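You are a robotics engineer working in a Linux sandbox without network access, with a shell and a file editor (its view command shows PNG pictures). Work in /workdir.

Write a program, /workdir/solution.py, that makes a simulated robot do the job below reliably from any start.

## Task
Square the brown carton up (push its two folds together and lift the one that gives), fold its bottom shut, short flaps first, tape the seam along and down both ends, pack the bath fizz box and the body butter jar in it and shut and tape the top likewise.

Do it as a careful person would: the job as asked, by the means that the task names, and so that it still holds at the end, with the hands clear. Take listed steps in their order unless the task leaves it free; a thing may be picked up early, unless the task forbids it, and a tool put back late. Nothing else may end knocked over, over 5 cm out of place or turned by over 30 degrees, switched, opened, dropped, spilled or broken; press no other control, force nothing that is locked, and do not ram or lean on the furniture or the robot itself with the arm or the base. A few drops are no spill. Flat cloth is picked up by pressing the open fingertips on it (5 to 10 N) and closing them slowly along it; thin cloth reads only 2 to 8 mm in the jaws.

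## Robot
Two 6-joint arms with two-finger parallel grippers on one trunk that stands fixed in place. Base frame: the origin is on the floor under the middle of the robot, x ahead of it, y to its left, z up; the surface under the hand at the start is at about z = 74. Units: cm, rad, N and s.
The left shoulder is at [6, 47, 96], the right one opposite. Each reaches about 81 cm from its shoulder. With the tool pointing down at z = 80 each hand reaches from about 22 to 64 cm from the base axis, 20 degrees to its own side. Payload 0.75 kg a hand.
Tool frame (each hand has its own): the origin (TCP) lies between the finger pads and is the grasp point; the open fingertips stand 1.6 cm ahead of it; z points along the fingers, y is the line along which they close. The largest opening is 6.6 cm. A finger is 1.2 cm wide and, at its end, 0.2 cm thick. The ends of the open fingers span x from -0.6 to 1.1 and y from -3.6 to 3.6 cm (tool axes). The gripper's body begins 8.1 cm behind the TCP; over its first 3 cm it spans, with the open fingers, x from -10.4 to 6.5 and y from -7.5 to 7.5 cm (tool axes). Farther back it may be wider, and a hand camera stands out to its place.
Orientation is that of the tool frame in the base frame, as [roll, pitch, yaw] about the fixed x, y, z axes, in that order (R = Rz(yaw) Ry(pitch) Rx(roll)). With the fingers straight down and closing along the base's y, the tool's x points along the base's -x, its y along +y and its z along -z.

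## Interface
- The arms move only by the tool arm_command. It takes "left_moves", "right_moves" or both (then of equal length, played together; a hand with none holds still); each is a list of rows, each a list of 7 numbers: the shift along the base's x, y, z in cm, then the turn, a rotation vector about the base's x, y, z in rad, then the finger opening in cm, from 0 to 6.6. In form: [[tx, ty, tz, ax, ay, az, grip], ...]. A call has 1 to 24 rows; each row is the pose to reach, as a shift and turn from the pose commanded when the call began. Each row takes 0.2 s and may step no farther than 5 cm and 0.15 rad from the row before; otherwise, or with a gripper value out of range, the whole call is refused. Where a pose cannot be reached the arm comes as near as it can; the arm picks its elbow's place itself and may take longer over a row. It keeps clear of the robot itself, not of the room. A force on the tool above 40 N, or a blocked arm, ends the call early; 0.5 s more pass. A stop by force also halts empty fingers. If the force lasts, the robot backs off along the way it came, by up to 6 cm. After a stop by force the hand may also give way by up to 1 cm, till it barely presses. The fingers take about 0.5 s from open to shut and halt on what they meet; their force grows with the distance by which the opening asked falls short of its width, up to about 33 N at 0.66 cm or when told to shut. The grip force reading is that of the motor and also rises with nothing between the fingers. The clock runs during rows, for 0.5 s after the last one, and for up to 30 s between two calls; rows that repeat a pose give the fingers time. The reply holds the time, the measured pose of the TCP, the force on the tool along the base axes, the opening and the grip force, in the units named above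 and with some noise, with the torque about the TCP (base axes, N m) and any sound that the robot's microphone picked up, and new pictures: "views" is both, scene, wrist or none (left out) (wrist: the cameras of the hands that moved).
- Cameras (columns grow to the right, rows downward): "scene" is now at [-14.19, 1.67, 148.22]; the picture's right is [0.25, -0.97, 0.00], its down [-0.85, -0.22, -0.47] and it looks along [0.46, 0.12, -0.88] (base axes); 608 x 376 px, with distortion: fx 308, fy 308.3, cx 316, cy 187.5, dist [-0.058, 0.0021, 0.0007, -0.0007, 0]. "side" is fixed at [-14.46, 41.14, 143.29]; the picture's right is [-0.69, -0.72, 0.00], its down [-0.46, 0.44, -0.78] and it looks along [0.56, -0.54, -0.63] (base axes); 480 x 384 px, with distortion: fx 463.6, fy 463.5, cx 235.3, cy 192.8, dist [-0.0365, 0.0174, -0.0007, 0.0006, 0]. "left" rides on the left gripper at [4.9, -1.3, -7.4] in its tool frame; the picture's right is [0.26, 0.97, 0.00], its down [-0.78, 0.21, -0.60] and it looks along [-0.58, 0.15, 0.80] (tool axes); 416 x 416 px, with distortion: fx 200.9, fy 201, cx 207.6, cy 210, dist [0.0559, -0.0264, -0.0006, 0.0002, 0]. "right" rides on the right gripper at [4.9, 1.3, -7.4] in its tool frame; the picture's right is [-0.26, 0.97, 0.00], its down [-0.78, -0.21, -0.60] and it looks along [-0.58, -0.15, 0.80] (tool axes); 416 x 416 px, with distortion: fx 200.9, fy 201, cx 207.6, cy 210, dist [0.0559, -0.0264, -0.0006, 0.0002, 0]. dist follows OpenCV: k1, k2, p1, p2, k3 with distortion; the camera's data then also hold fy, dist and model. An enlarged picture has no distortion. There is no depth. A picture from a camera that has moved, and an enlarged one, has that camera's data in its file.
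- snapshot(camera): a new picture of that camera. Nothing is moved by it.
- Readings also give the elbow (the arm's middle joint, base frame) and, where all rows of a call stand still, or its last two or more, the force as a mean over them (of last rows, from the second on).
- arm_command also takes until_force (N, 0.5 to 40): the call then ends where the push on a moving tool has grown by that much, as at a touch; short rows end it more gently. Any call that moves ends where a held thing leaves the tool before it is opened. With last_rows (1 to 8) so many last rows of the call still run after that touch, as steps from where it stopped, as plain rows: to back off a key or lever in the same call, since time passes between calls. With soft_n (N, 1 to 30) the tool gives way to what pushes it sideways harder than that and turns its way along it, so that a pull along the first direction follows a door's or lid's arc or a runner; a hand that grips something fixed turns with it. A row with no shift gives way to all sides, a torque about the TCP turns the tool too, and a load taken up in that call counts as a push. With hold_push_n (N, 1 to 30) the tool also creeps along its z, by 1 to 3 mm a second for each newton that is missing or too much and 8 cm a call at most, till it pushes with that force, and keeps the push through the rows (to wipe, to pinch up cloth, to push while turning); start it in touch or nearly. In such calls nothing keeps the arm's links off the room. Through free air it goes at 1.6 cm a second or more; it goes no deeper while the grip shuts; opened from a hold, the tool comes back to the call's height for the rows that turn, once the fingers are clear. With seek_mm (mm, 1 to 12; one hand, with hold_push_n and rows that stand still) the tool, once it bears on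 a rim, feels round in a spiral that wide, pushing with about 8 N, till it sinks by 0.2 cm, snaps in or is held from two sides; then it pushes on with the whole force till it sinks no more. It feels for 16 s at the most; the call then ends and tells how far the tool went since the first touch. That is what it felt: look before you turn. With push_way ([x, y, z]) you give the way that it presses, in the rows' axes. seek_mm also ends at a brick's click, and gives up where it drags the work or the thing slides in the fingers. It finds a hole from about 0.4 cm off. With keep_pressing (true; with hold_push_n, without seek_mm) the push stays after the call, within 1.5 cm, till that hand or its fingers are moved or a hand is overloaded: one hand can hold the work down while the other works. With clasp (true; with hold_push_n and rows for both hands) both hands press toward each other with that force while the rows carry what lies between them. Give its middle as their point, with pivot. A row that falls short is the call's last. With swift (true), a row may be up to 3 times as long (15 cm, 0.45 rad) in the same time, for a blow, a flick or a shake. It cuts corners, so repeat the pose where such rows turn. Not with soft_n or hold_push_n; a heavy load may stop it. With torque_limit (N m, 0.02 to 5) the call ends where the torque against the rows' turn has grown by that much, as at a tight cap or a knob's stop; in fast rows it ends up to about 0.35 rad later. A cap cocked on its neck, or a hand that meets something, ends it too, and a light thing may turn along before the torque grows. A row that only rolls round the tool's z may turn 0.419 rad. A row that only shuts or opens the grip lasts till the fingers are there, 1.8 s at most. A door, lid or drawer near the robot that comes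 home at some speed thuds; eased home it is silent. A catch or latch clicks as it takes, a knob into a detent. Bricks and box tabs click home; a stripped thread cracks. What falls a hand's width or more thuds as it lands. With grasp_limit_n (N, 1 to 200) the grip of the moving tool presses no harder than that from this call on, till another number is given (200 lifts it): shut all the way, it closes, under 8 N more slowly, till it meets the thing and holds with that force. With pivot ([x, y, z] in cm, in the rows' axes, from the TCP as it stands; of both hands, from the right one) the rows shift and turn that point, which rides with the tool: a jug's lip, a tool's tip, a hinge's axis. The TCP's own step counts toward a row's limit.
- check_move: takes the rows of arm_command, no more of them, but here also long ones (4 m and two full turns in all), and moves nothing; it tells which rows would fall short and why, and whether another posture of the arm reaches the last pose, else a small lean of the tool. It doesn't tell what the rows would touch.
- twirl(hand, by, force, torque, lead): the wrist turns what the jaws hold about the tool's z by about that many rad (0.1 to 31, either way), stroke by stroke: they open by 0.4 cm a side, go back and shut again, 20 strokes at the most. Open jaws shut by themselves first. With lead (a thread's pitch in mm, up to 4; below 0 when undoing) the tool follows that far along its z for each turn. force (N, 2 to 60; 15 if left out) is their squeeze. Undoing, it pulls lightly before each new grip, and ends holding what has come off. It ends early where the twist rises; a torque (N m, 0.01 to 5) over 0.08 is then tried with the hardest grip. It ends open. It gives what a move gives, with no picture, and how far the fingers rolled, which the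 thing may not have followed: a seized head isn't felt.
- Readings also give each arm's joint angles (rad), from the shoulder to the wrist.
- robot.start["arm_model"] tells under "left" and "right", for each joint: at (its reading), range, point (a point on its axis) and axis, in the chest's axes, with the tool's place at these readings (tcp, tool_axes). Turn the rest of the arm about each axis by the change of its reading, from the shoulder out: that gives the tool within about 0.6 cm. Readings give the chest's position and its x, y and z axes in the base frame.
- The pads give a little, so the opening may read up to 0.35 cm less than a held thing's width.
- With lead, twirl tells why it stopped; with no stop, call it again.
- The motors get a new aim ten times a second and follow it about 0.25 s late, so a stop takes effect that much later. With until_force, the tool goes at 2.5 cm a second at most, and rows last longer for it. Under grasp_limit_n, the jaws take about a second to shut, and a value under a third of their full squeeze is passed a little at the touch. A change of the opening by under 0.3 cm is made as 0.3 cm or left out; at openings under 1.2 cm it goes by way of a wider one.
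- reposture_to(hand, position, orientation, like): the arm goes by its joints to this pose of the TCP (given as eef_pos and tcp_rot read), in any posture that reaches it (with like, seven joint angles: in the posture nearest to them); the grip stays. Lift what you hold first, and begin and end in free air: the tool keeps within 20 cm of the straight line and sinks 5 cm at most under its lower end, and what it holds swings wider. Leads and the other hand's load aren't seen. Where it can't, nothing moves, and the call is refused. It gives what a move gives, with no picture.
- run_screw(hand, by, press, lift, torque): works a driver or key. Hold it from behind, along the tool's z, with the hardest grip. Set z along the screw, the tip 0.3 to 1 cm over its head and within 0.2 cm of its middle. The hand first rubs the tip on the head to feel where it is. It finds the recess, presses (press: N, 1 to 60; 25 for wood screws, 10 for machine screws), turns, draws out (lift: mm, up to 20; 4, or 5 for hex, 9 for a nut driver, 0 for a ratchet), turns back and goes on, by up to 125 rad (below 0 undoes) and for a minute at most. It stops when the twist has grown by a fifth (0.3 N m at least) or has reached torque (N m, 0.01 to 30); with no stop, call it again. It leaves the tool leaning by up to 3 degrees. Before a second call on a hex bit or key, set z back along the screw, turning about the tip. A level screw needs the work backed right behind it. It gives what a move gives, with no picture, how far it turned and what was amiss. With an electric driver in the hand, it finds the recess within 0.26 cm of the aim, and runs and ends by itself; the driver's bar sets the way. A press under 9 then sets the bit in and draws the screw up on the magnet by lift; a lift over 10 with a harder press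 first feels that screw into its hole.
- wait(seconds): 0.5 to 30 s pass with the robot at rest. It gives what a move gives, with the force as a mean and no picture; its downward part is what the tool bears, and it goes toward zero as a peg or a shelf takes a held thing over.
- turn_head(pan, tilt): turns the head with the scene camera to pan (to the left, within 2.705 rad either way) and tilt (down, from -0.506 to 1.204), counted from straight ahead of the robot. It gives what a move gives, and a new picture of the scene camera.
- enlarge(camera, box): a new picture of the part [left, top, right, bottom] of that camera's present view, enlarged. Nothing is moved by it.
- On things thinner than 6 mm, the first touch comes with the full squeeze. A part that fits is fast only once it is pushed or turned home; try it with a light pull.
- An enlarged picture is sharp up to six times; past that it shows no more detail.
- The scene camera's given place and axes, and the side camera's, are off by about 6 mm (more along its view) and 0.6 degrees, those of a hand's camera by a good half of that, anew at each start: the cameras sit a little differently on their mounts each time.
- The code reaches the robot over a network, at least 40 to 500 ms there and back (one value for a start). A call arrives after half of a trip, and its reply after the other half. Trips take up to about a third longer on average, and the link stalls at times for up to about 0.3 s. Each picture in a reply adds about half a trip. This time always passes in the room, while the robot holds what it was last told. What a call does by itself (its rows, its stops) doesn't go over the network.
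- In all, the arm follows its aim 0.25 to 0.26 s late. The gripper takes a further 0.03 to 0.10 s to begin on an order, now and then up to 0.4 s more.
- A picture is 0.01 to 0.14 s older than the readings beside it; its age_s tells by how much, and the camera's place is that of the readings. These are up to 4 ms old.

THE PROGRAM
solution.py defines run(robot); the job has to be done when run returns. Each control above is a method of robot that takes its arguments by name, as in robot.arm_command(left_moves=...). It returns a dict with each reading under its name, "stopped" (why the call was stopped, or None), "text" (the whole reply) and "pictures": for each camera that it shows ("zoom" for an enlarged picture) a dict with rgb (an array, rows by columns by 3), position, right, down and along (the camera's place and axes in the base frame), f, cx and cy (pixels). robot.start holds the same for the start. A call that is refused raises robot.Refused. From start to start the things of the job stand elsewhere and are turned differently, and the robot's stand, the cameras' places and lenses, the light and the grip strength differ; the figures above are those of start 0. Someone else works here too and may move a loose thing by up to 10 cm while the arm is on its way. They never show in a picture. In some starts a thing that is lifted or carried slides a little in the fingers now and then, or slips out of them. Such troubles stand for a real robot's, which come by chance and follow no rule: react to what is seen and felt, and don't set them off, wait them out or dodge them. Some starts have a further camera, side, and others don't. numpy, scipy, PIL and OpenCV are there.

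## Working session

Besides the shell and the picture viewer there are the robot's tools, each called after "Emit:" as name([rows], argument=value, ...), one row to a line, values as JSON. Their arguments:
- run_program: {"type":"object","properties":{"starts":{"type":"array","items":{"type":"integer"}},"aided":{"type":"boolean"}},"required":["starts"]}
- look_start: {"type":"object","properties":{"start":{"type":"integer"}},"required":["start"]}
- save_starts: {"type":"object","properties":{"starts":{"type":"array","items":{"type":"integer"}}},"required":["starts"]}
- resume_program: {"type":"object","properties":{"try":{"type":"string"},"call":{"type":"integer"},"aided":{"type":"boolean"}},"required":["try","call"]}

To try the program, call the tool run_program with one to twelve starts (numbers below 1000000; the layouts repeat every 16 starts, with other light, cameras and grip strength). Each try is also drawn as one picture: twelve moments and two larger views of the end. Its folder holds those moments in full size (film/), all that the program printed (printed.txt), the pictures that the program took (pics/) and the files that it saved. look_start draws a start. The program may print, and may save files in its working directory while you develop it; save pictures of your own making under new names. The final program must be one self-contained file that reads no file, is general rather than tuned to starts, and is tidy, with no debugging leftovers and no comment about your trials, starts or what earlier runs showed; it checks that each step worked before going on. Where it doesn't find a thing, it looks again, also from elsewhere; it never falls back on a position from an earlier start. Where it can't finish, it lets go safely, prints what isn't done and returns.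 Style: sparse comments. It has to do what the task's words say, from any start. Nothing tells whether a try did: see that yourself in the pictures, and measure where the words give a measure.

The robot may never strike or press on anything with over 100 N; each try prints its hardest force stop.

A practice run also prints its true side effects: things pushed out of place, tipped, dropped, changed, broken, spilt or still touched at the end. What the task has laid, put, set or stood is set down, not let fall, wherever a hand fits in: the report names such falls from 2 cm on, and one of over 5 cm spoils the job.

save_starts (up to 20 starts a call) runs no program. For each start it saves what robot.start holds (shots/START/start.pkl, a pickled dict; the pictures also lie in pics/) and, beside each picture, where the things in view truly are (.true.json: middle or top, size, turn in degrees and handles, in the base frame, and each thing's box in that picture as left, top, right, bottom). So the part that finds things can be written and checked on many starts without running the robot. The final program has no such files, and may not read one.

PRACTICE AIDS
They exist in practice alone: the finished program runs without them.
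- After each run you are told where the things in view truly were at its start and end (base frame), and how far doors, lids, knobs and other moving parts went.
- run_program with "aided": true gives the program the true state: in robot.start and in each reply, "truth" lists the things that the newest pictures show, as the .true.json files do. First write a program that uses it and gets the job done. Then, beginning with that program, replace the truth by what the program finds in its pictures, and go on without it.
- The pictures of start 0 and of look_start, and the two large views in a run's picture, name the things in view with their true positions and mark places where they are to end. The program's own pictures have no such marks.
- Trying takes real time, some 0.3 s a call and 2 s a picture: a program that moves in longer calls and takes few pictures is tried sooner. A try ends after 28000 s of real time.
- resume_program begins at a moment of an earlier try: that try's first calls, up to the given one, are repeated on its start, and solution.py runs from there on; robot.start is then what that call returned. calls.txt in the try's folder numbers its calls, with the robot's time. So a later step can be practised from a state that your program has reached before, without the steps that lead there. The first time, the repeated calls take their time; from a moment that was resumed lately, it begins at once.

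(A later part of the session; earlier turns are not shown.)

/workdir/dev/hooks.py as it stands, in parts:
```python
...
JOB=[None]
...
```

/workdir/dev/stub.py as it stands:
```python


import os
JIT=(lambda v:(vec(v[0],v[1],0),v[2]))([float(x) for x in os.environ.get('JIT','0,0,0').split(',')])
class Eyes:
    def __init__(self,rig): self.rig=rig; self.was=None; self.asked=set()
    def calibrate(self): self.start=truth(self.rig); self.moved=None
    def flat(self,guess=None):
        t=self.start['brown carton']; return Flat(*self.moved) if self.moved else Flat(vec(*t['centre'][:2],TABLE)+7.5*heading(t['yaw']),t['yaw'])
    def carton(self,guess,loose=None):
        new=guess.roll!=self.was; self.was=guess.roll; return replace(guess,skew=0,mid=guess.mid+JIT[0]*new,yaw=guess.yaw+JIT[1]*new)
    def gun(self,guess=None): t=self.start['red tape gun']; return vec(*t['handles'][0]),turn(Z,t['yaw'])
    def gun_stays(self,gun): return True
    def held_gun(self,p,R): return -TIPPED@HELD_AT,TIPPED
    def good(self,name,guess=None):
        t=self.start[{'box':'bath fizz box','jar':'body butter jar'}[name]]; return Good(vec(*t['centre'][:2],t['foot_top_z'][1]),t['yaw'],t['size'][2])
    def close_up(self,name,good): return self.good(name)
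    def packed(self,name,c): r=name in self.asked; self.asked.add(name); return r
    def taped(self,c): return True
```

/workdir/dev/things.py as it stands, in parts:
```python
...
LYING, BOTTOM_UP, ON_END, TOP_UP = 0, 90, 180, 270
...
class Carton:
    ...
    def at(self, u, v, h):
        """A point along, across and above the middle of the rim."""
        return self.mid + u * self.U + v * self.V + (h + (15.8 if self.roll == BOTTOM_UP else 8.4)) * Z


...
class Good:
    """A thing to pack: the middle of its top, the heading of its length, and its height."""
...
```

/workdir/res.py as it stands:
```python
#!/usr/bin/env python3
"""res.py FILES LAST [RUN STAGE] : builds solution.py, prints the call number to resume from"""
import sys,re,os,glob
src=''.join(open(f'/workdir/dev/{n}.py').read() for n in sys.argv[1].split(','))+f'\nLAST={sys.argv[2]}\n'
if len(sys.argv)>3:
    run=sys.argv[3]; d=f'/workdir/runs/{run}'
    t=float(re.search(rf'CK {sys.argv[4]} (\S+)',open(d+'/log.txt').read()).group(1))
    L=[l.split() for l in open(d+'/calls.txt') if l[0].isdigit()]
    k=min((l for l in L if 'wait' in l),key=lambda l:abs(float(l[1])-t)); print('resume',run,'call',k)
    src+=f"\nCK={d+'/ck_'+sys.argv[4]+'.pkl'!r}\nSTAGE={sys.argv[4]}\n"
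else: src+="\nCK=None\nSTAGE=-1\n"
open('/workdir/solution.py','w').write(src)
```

```bash
cd /workdir && cat dev/vision.py; cat dev/mock.py
```

```text
PLATE = vec(-24, 17.77, 60.36, 83.3)


def backproject(cam, pixel, z):
    """Where the ray through a pixel meets a level plane."""
    xy = (np.asarray(pixel, float) - (cam['cx'], cam['cy'])) / cam['f']
    xy = xy / (1 + cam.get('dist', [0])[0] * np.sum(xy ** 2, -1, keepdims=True))
    ray = cam['along'] + xy[..., :1] * cam['right'] + xy[..., 1:] * cam['down']
    return cam['position'] + ray * (z - cam['position'][2]) / np.minimum(ray[..., 2:], -0.01)


def remounted(cam, error, head):
    """The camera as it truly sits, given its mount's error in the axes of the head's picture."""
    C = np.column_stack([head['right'], head['down'], head['along']])
    R = expm(C @ error[3:] / 100)
    return {**cam, 'position': cam['position'] + C @ error[:3], **{k: R @ cam[k] for k in ('right', 'down', 'along')}}


def plate_edges(plate):
    """Points on the free edges of the plate that the arms stand on, with the outward direction."""
    rear, front, side, top = plate
    points = [((front, y, top), X) for y in np.linspace(-34, 34, 50)]
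    points += [((rear, s * y, top), -X) for y in np.linspace(10, 55, 25) for s in (1, -1)]
    points += [((x, s * side, top), s * Y) for x in np.linspace(-21, -2, 25) for s in (1, -1)]
    return np.array(points, float).transpose(1, 0, 2)


def edge_marks(cam, seen_from, reach):
    """Where the plate's colour ends, searched across each expected edge."""
    points, out = plate_edges(PLATE)
    pixels = project(seen_from, points)
    along = project(seen_from, points + np.cross(Z, out)) - pixels
    normals = along[:, ::-1] * (-1, 1) / np.linalg.norm(along, axis=1, keepdims=True)
    normals *= np.sign(np.sum(normals * (project(seen_from, points + out) - pixels), 1, keepdims=True))
    steps = np.arange(-reach - 2, reach + 2.1, 0.25)
    grid = (pixels[:, None] + steps[:, None] * normals[:, None]).astype(np.float32)
    strips = cv2.remap(cv2.GaussianBlur(cam['rgb'].astype(np.float32), (0, 0), 0.6), grid, None, cv2.INTER_LINEAR)
    change = np.linalg.norm(strips - strips[:, :8].mean(1, keepdims=True), axis=2)
    slope = np.maximum(change[:, 6:] - change[:, :-6], 0) * (np.maximum.accumulate(change, 1)[:, :-6] < 22)
    peak = slope ** 4
    marks = pixels + normals * (peak @ steps[3:-3] / (peak.sum(1) + 1e-9))[:, None]
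    inside = np.all((grid > 2) & (grid < vec(*cam['rgb'].shape[1::-1]) - 3), axis=(1, 2))
    return marks, normals, inside & (slope.max(1) > 18) & ((points - cam['position']) @ cam['along'] > 20)


def mount_error(pictures):
    error, points = np.zeros(6), plate_edges(PLATE)[0]
    for reach in (12, 4):
        found = [edge_marks(cam, remounted(cam, error, cam), reach) for cam in pictures]

        def misses(e):
            return np.concatenate([np.sum((project(remounted(cam, e, cam), points) - marks) * normals, 1)[good]
                                   for cam, (marks, normals, good) in zip(pictures, found)] + [e / 5])

        error = least_squares(misses, error, loss='soft_l1', f_scale=0.3).x
    return error, np.median(np.abs(misses(error)))


def ramp(x, edge, width):
    return np.clip((x - edge) / width, -1, 1)


def log_colours(rgb):
    return np.log(cv2.GaussianBlur(rgb.astype(np.float32), (0, 0), 0.9) + 6)


def table_colour(cam):
    """The colour of the table, which is the least red thing there, as this camera sees it."""
    points = np.array([(x, y, TABLE) for x in range(22, 57) for y in range(-45, 36)])
    u, v = project(cam, points[(points - cam['position']) @ cam['along'] > 15]).astype(int).T
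    inside = (u >= 0) & (v >= 0) & (u < cam['rgb'].shape[1]) & (v < cam['rgb'].shape[0])
    logs = log_colours(cam['rgb'])[v[inside], u[inside]]
    logs = logs[logs[:, 1] > np.median(logs[:, 1]) - 0.4]
    red = logs[:, 0] - logs[:, 1]
    return np.median(logs[red < np.percentile(red, 15) + 0.05], axis=0)


class Picture:
    """Compares models, which are lists of (material, corners of a convex part), with a picture."""

    def __init__(self, cam, table):
        self.cam = cam
        r, g, b = np.moveaxis(log_colours(cam['rgb']) - table, 2, 0)
        red, yellow, light = r - g, g - b, np.maximum(np.maximum(r, b) - 0.15, g)
        warm = np.minimum(ramp(red, 0.16, 0.05), ramp(yellow, 0, 0.05))
        scarlet = np.minimum(ramp(red - 0.6 * np.maximum(yellow, 0), 0.5, 0.1), ramp(yellow, -0.27, 0.05))
        lit = yellow + 0.3 * np.minimum(light, 0)
        gold = np.minimum(np.minimum(warm, -scarlet), np.maximum(ramp(lit - red / 4, 0.35, 0.08), ramp(lit - red, 0.02, 0.05)))
        pale = np.minimum(np.minimum(ramp(red - yellow, 0.13, 0.05), -ramp(yellow, 0.01, 0.04)), -scarlet)
        robot = (light < -0.4) & (pale > -0.5) & (red < 0.3) | (light < -1.7)

        def rating(shows, hides):
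            """1 where a pixel shows the material, 0 where it shows what may hide it, else down to -1."""
            return np.where(robot | hides, 0, shows).astype(np.float32)

        self.light, self.hue = light, np.dstack([red, yellow])
        self.rating = {'card': rating(warm, scarlet > 0),
                       'red': rating(scarlet, False),
                       'tape': rating(np.maximum(gold, np.minimum(warm, -0.15)), scarlet > 0),
                       'jar': rating(np.maximum(gold, np.minimum(np.maximum(warm, pale), -0.3)), False),
                       'box': rating(pale, gold > 0)}

    def cover(self, model, grown=1.0):
        """The ratings of the pixels that the model covers; later parts hide earlier ones."""
        pixels = project(self.cam, np.concatenate([corners for _, corners in model]))
        pixels += (grown - 1) * (pixels - pixels.mean(0))
        size = self.cam['rgb'].shape[1::-1]
        low, high = (np.clip(edge, 0, size).astype(int) for edge in (pixels.min(0), pixels.max(0) + 2))
        if np.any(high <= low):
            return np.zeros(0)
        canvas, materials = np.zeros((high - low)[::-1], np.uint8), list(self.rating)
        pixels = np.clip((pixels - low) * 16, -1e5, 1e5).astype(np.int32)
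        for material, corners in model:
            part, pixels = pixels[:len(corners)], pixels[len(corners):]
            cv2.fillConvexPoly(canvas, cv2.convexHull(part), materials.index(material) + 1 if material else 0, shift=4)
        return np.concatenate([self.rating[m][low[1]:high[1], low[0]:high[0]][canvas == materials.index(m) + 1]
                               for m in {m for m, _ in model if m}])

    def fit(self, model, start, spread, trust=15, rounds=24):
        """Evolves the model's parameters to the best match, drawn to `start` by `trust`."""
        scale = np.diag(spread)[:, np.nonzero(spread)[0]]
        rng, at, shape = np.random.default_rng(0), np.zeros(scale.shape[1]), np.eye(scale.shape[1])

        def score(x):
            return self.cover(model(*(start + scale @ x))).sum() - trust * x @ x

        for _ in range(rounds):
            steps = rng.standard_normal((12 + 3 * len(at), len(at))) @ shape.T
            steps = np.r_[steps, -steps]
            best = steps[np.argsort([-score(at + step) for step in steps])[:len(steps) // 5]]
            at += best.mean(0)
            shape = np.linalg.cholesky(0.4 * shape @ shape.T + 0.6 * best.T @ best / len(best))
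        return start + scale @ at

    def match(self, model):
        """The shares of the model's outline that the picture bears out and denies, and of its fringe that looks alike."""
        inner, outer = self.cover(model), self.cover(model, 1.25)
        shown = np.sum(inner > 0.5)
        return vec(shown, np.sum(inner < -0.7), (np.sum(outer > 0.5) - shown) / 0.56) / max(len(inner), 1)

    def sample(self, values, points):
        pixels = project(self.cam, points).astype(np.float32)
        return cv2.remap(values, pixels, None, cv2.INTER_LINEAR, borderMode=cv2.BORDER_REPLICATE)

    def blobs(self, material, z, width, rightmost=-70):
        """Middles of the patches of a material on the table that are at least so many cm wide, largest first."""
        points = backproject(self.cam, np.dstack(np.indices(self.light.shape)[::-1]), z)
        green = (np.abs(self.hue).max(2) < 0.05) & np.all(np.abs(points[..., :2] - (37, -12)) < (21, 58), 2)
        green = cv2.erode(green.astype(np.uint8), np.ones((5, 5)))
        if not green.any():
            return []
        table = cv2.fillConvexPoly(green, cv2.convexHull(cv2.findNonZero(green)), 1)
        kernel = np.ones((int(width * self.cam['f'] / 100),) * 2)
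        mask = cv2.morphologyEx(table * (self.rating[material] > 0) * (points[..., 1] > rightmost), cv2.MORPH_CLOSE, kernel)
        n, labels = cv2.connectedComponents(cv2.morphologyEx(mask, cv2.MORPH_OPEN, kernel))
        return [patch.mean(0) for patch in sorted((points[labels == k] for k in range(1, n)), key=len, reverse=True)]


def block(xs, ys, zs):
    return np.array([(x, y, z) for x in xs for y in ys for z in zs], float)


def drum(x, y, radius, zs):
    return np.array([(x, y, z) + radius * heading(a) for a in range(0, 360, 15) for z in zs])


def placed(model, p, R):
    return [(material, p + corners @ R.T) for material, corners in model]


GOODS = {'box': (block((-6.25, 6.25), (-2.4, 2.4), (-5, 0)), 5.0), 'jar': (drum(0, 0, 2.8, (-5.4, 0)), 5.4)}
GUN = [(None, np.r_[drum(12.9, 2.6, 5.6, (-2.7,)), block((4, 24), (-3, 2), (-2.7,))]),
       ('red', block((-5.9, 6.8), (-1, 1.2), (-1.55, 1.55))),
       ('tape', np.r_[block((17.7,), (5.1,), (-2.4, 2.4)), block((22.4,), (-4,), (-2.4, 2.4))]),
       ('tape', drum(23.5, -3.4, 1.2, (-2.4, 2.4))),
       ('tape', drum(12.9, 2.6, 5.4, (-2.4, 2.4))),
       ('red', drum(12.9, 2.6, 3.6, (2.4,)))]


def gun_model(p, R, eye):
    return placed(GUN if (eye - p) @ R[:, 2] > 0 else GUN[1:-1] + GUN[:1], p, R)


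def good_model(name):
    return lambda x, y, yaw, top: placed([(name, GOODS[name][0])], vec(x, y, top), turn(Z, yaw))


def flat_model(x, y, yaw, rise):
    low = block((-18.1, 3), (-11.7, 11.7), (0.2,))
    high = block((-3, 18.1), (-11.7, 11.7), (0.8 + max(rise, 0),))
    return placed([('card', np.r_[low, high, high - (0, 0, 0.6)])], vec(x, y, TABLE), turn(Z, yaw))


def carton_model(c):
    if c.roll in (LYING, ON_END):
        long, short, tube = turn(c.U, c.skew) @ Z, c.V, c.U
        mid = c.mid + (10.68 * long[2] + 0.2) * Z
    else:
        long, short, tube = c.U, heading(c.yaw + 90 + c.skew), Z
        mid = c.at(0, 0, -3.9)
    model = []
    for out, along, angle, (far, half, hinge) in zip((short, -short, long, -long), (long, long, short, short), c.flaps,
                                                     2 * [(7.85, 10.7, 4.3)] + 2 * [(10.85, 7.7, 3.9)]):
        wall, ends = mid + far * out, np.array([[-half], [half]]) * along
        inside, up = swept(angle, 7.6, 0)
        foot, crease = wall - (4.5 if c.roll == TOP_UP else hinge + 7.6) * tube, wall + hinge * tube
        tip = crease - (inside + 0.15) * out + up * tube
        model += [('card', np.r_[foot + ends, crease + ends]), ('card', np.r_[crease + 0.97 * ends, tip + 0.97 * ends])]
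    if c.roll == TOP_UP:
        model.append(('card', c.mid + block((-10.7, 10.7), (-7.7, 7.7), (0.6,)) @ np.array([long, short, tube])))
    return model


def carton_family(guess, loose=OPEN):
    """Cartons like the guess: how to make one from its parameters, their start and their spread."""
    def carton(x, y, yaw, skew, *flaps):
        return Carton(vec(x, y, TABLE), yaw, guess.roll, skew, flaps)

    soft = guess.roll != TOP_UP and guess.flaps[2] < 45
    return carton, vec(*guess.mid[:2], guess.yaw, guess.skew * soft, *guess.flaps), vec(1.5, 1.5, 6, 6 * soft, *loose)


class Eyes:
    """Finds the things of the job with the head's camera. What is not found comes back as None."""

    def __init__(self, rig):
        self.rig = rig
        self.error = self.table = self.head = self.last = None

    def shot(self, reply, name):
        return self.rig.take(reply)['pictures'][name]

    def turn_head(self, pan=0.0, tilt=0.85):
        self.head = self.shot(self.rig.robot.turn_head(pan=pan, tilt=tilt), 'scene')
        return self.head

    def calibrate(self):
        self.error = mount_error([self.turn_head(pan, 1.2) for pan in (0.7, -0.7, 0.0)] + [self.turn_head()])[0]
        self.table = {'scene': table_colour(self.head),
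                      'left': table_colour(self.shot(self.rig.robot.snapshot(camera='left'), 'left'))}

    def picture(self, cam):
        return Picture(remounted(cam, self.error, self.head), self.table['scene'])

    def zoom(self, point, half):
        size = vec(*self.head['rgb'].shape[1::-1])
        half = min(half * self.head['f'] / ((point - self.head['position']) @ self.head['along']), size[1] / 2)
        mid = np.clip(project(self.head, point), half, size - half)
        box = np.r_[mid - half, mid + half].astype(int).tolist()
        return self.picture(self.shot(self.rig.robot.enlarge(camera='scene', box=box), 'zoom'))

    def find(self, model, guess, spread, yaws, limits, patch):
        """Fits a model, whose parameters begin with x, y and yaw: at the guess, anywhere, and with the head turned."""
        def best(picture, starts, scale, *options):
            fits = [picture.fit(model, start, np.multiply(spread, scale), *options) for start in starts]
            return sorted(fits, key=lambda found: -picture.cover(model(*found)).sum())

        def turned(start):
            return [vec(*start[:2], start[2] + yaw, *guess[3:]) for yaw in yaws]

        def refine(start):
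            corners = np.concatenate([part for _, part in model(*start)])
            self.last = picture = self.zoom((corners.min(0) + corners.max(0)) / 2, 9 + np.ptp(corners, axis=0).max() / 2.5)
            found = picture.fit(model, start, spread)
            if np.linalg.norm(found[:2] - start[:2]) > 2.5 or abs(found[2] - start[2]) > 10 or not fits(found):
                found = best(picture, turned(found), 1.5, 4)[0]
            return found if fits(found) else None

        def fits(found):
            shown, denied, fringe = self.last.match(model(*found))
            return shown > limits[0] and denied < limits[1] and fringe < 0.35

        found = None if np.isnan(guess[0]) else refine(guess)
        for pan in (0.0, 0.35, -0.35):
            if found is None:
                whole = self.picture(self.turn_head(pan))
                for blob in whole.blobs(*patch)[:4]:
                    if found is None:
                        rough = np.r_[2, 2, 2, np.zeros(len(guess) - 3)]
                        found = refine(best(whole, turned(vec(*blob[:2], guess[2])), rough, 2, 9)[0])
                if pan:
                    self.turn_head()
        return found

    def flat(self, guess=None):
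        start = vec(*guess.mid[:2], guess.yaw, 0) if guess else vec(np.nan, np.nan, 0, 0)
        found = self.find(flat_model, start, (2, 2, 8, 0.1), (0, 45, 90, 135), (0.5, 0.06), ('card', TABLE, 4))
        if found is None:
            return None
        x, y, yaw, rise = found
        slots = [self.last.sample(self.last.light, vec(x, y, TABLE + 0.8 + max(rise, 0)) + (
            block(side * np.linspace(2, 4, 21), (-10, -8, -6, 6, 8, 10), (0,)) @ turn(Z, yaw).T).reshape(21, 6, 3))
                 for side in (-1, 1)]
        depths = [np.mean(np.median(s, 0) - s.min(0)) for s in slots]
        return Flat(vec(x, y, TABLE), wrap(yaw + 180 * (depths[1] > depths[0])))

    def carton(self, guess, loose=OPEN):
        """`loose` tells by how many degrees each flap may be off the guess."""
        carton, start, spread = carton_family(guess, loose)
        found = self.find(lambda *x: carton_model(carton(*x)), start, spread, (-60, -30, 0, 30, 60), (0.25, 0.13),
                          ('card', TABLE + 10, 4))
        return None if found is None else carton(*found)

    def stance(self, *guesses):
        """The carton, whichever of these ways it stands."""
        picture = self.zoom(guesses[0].mid + 9 * Z, 26)
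        fits = [carton(*picture.fit(lambda *x: carton_model(carton(*x)), start, 2.5 * spread, 4))
                for carton, start, spread in map(carton_family, guesses)]
        fits.sort(key=lambda c: -picture.cover(carton_model(c)).sum())
        return self.carton(fits[0]) or self.carton(fits[1])

    def gun(self, guess=None):
        """The gun on the table, as the place of its handle and its axes."""
        def pose(x, y, yaw):
            return vec(x, y, TABLE + 2.9), turn(Z, yaw)

        start = vec(*guess[0][:2], bearing(guess[1][:, 0])) if guess else vec(np.nan, np.nan, 0)
        found = self.find(lambda *x: placed(GUN, *pose(*x)), start, (1.5, 1.5, 8), range(0, 360, 45), (0.35, 0.12),
                          ('red', TABLE + 3.5, 1.5))
        return None if found is None else pose(*found)

    def gun_stays(self, gun):
        return self.zoom(gun[0] + gun[1] @ vec(9, 1.5, 0), 19).match(placed(GUN, *gun))[1] < 0.2

    def held_gun(self, p, R):
        """The gun in a hand at this pose, in the hand's axes."""
        def pose(*x):
            G = TIPPED @ expm(np.radians(x[3:]))
            return TIPPED @ x[:3] - G @ HELD_AT, G

        def model(*x):
            origin, G = pose(*x)
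            return gun_model(p + R @ origin, R @ G, self.head['position'])

        picture = self.zoom(p + R @ TIPPED @ vec(5, 1.5, 0), 19)
        for wider in (1, 3):
            found = picture.fit(model, np.zeros(6), (wider, 0.3, 0.4 * wider, 2.5, 4 * wider, 2), 70)
            shown, denied, _ = picture.match(model(*found))
            if shown > 0.3 and denied < 0.12:
                return pose(*found)

    def good(self, name, guess=None):
        height = GOODS[name][1]
        start = vec(*guess.top[:2], guess.yaw, guess.top[2]) if guess else vec(np.nan, np.nan, 0, TABLE + 0.9 + height)
        found = self.find(good_model(name), start, (0.8, 0.8, 8 * (name == 'box'), 0),
                          (0, 45, 90, 135) if name == 'box' else (0,), (0.25, 0.2), (name, TABLE + 4, 1.4, -25))
        return None if found is None else Good(vec(*found[:2], found[3]), found[2], height)

    def close_up(self, name, guess):
        """A thing under the left hand, placed as that hand reads places."""
        cam = self.shot(self.rig.robot.snapshot(camera='left'), 'left')
        picture, model = Picture(cam, self.table['left']), good_model(name)
        found = picture.fit(model, vec(*guess.top[:2], guess.yaw, guess.top[2]), (1, 1, 3 * (name == 'box'), 0.4), 100)
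        shown, denied, _ = picture.match(model(*found))
        if shown > 0.35 and denied < 0.25 and np.linalg.norm(found[:2] - guess.top[:2]) < 2.5:
            return Good(vec(*found[:2], found[3]), found[2], guess.height)

    def packed(self, name, c):
        """The thing where it shows inside the open carton."""
        picture, height = self.zoom(c.at(0, 0, 0), 21), GOODS[name][1]
        points = np.array([[c.at(u, v, -2.6) for u in np.arange(-3, 10, 0.5)] for v in np.arange(-6.5, 7, 0.5)])
        shown = (picture.sample(picture.rating[name], points) > 0) & (picture.sample(picture.light, points) > -0.3)
        if shown.sum() < 8:
            return None
        walls = [(None, corners) for _, corners in carton_model(c)[2:4] + carton_model(c)[6:8]]
        start = points[shown].mean(0) - 3 * c.U * (name == 'box')
        x, y, yaw, top = picture.fit(lambda *x: good_model(name)(*x) + walls,
                                     vec(*start[:2], c.yaw, TABLE + 0.7 + height), (1.5, 1, 4, 0), 5)
        return Good(vec(x, y, top), yaw, height)

    def taped(self, c):
        """Whether a strip shows on both sides of the seam and down the near end."""
        picture = self.zoom(c.at(0, 0, -3), 21)
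        places = [(u, 0.8) for u in range(-9, 10, 2)] + [(-10.9, -1), (-10.9, -2)]
        hues = picture.sample(picture.hue, [[c.at(u, v, h) for v in (-0.6, 0.6, -6, -5, 5, 6)] for u, h in places])
        contrast = np.linalg.norm(hues[:, :2] - np.median(hues[:, 2:], 1, keepdims=True), axis=2)
        return np.sum(contrast < 0.045) < 3 and contrast[-2:].min() > 0.1
"""Dry run: python3 dev/mock.py START  (ideal arms, static truth)."""
import warnings; warnings.simplefilter("ignore")
import sys,os,pickle,json,copy,runpy,numpy as np
sys.path.insert(0,'/workdir/dev'); os.chdir('/workdir')
from core import *
from lay import L
class Mock:
    class Refused(Exception): pass
    def __init__(s,n):
        s.start=pickle.load(open(f'/workdir/shots/{n%16}/start.pkl','rb'))
        T=dict(L[n%16]); T.setdefault('red tape gun',{'name':'red tape gun','centre':[41,-43,76.9],'yaw':10,'tilt':0,'handles':[[32.1,-46.3,76.9]]})
        s.start['truth']=list(T.values()); s.r={k:v for k,v in s.start.items() if k not in('pictures','arm_model')}; s.r['stopped']=None; s.r['heard']='rip'; s.r['text']=''
        s.arm={h:Arm(s.start,h) for h in HANDS}; s.q={h:np.array(s.start[h+'_joint angles'])[s.arm[h].used] for h in HANDS}
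        s.cmd={h:s.arm[h].fk(s.q[h])[:2] for h in HANDS}; s.trace=[]; s.calls=0
    def put(s,h,p,R,like=None):
        a=s.arm[h]; q=a.nearest(p,R,s.q[h] if like is None else like)
        if q is None: print('MOCK miss',h,p); q=s.q[h]
        if like is None and np.abs(q-s.q[h]).max()>0.45: print('MOCK jump',h,np.round(p),np.round(q,2),np.round(s.q[h],2))
        s.q[h]=q; s.r[h+'_eef_pos']=list(p); s.r[h+'_tcp_rot']=list(Rot.from_matrix(R).as_euler('xyz')); s.r[h+'_joint angles']=list(np.insert(q,2,0))
    def reply(s,dt=0.5,pics=()):
        s.r['clock']+=dt; s.calls+=1; r=dict(s.r); r['pictures']={k:s.start['pictures'].get(k,s.start['pictures']['scene']) for k in pics}; return r
    def arm_command(s,left_moves=None,right_moves=None,**o):
        M={h:m for h,m in(('left',left_moves),('right',right_moves)) if m}; n=len(next(iter(M.values())))
        for i in range(n):
            for h,m in M.items():
                p,R=s.cmd[h]; s.put(h,p+m[i][:3],expm(m[i][3:6])@R); s.r[h+'_opening']=max(m[i][6],2.2 if h=='right' else 4.8); s.r[h+'_gripper_force']=20
            s.trace.append((s.calls,dict(s.q),{h:s.r[h+'_opening'] for h in HANDS}))
        for h,m in M.items(): p,R=s.cmd[h]; s.cmd[h]=(p+m[-1][:3],expm(m[-1][3:6])@R)
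        return s.reply(0.2*n+0.7)
    def reposture_to(s,hand,position,orientation,like=None):
        R=Rot.from_euler('xyz',orientation).as_matrix(); s.put(hand,np.array(position),R,np.delete(like,2)); s.cmd[hand]=(np.array(position),R); return s.reply(2)
    def snapshot(s,camera): return s.reply(.2,[camera])
    def enlarge(s,camera,box): return s.reply(.2,['zoom'])
    def turn_head(s,pan,tilt): return s.reply(1,['scene'])
    def wait(s,seconds): return s.reply(seconds)
if __name__=='__main__':
    n=int(sys.argv[1]); m=Mock(n); d=f'/tmp/mock_start{n}'; os.makedirs(d,exist_ok=True); os.chdir(d); os.system('rm -f *')
    try: runpy.run_path('/workdir/solution.py')['run'](m)
    finally:
        print('calls',m.calls,'clock',round(m.r['clock']))
        for h in HANDS:
            Q=np.array([t[1][h] for t in m.trace]); print(h,'qmin',Q.min(0).round(2),'qmax',Q.max(0).round(2))
        for h in HANDS:
            c=sorted({(t[0],round(abs(t[1][h][4]),1)) for t in m.trace if abs(t[1][h][4])<0.27}); c and print(h,'near singular',dict(c[::-1]))
        pickle.dump(m.trace,open('trace.pkl','wb'))
```

```bash
cd /workdir && python3 - <<'E'
s=open('dev/stub.py').read()
s=s.replace("""    def packed(self,name,c): r=name in self.asked; self.asked.add(name); return r
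    def taped(self,c): return True
""","""    def packed(self,name,c):
        r=name in self.asked; self.asked.add(name)
        return Good(c.at(-3.2,-2.2,-2.6),c.yaw,5) if r else None
    def stance(self,*g):
        self.n=getattr(self,'n',0)+1; c=JOB[0].carton
        return self.carton(replace(c,roll=BOTTOM_UP) if c.roll==TOP_UP else c)
    def taped(self,c): return JOB[0].carton.roll!=TOP_UP or c.roll==TOP_UP
""")
open('dev/stub.py','w').write(s)
E
./res.py core,things,stub,job,hooks 99; for n in 0 1 3 7; do python3 dev/mock.py $n 2>&1 | tail -8; done
```

```text
done
calls 384 clock 714
left qmin [ 0.44 -0.09  0.83 -2.36 -1.41 -1.36] qmax [1.38 0.97 2.21 0.85 1.6  2.99]
right qmin [-0.39 -0.42  0.97 -2.83 -1.66 -2.79] qmax [2.   0.86 2.65 1.59 1.66 3.  ]
done
calls 395 clock 741
left qmin [ 0.33 -0.09  0.83 -2.36 -1.41 -1.62] qmax [1.38 0.97 2.26 0.85 1.6  2.99]
right qmin [-0.39 -0.42  0.86 -2.83 -1.66 -2.79] qmax [2.   0.86 2.65 1.59 1.71 3.  ]
done
calls 384 clock 713
left qmin [ 0.44 -0.09  0.83 -2.36 -1.41 -1.35] qmax [1.38 0.97 2.21 0.85 1.6  2.99]
right qmin [-0.39 -0.42  0.97 -2.83 -1.66 -2.79] qmax [2.   0.86 2.65 1.59 1.66 3.  ]
done
calls 384 clock 717
left qmin [ 0.26 -0.12  0.83 -2.36 -1.41 -1.43] qmax [1.38 0.98 2.28 0.85 1.6  2.99]
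right qmin [-0.39 -0.42  0.71 -2.83 -1.66 -2.79] qmax [2.   0.86 2.65 1.59 1.68 3.  ]
```

```bash
cd /workdir && ./res.py core,things,vision,job,hooks 99 && python3 -c "import ast;ast.parse(open('solution.py').read())"
```

```text
(no output)
```

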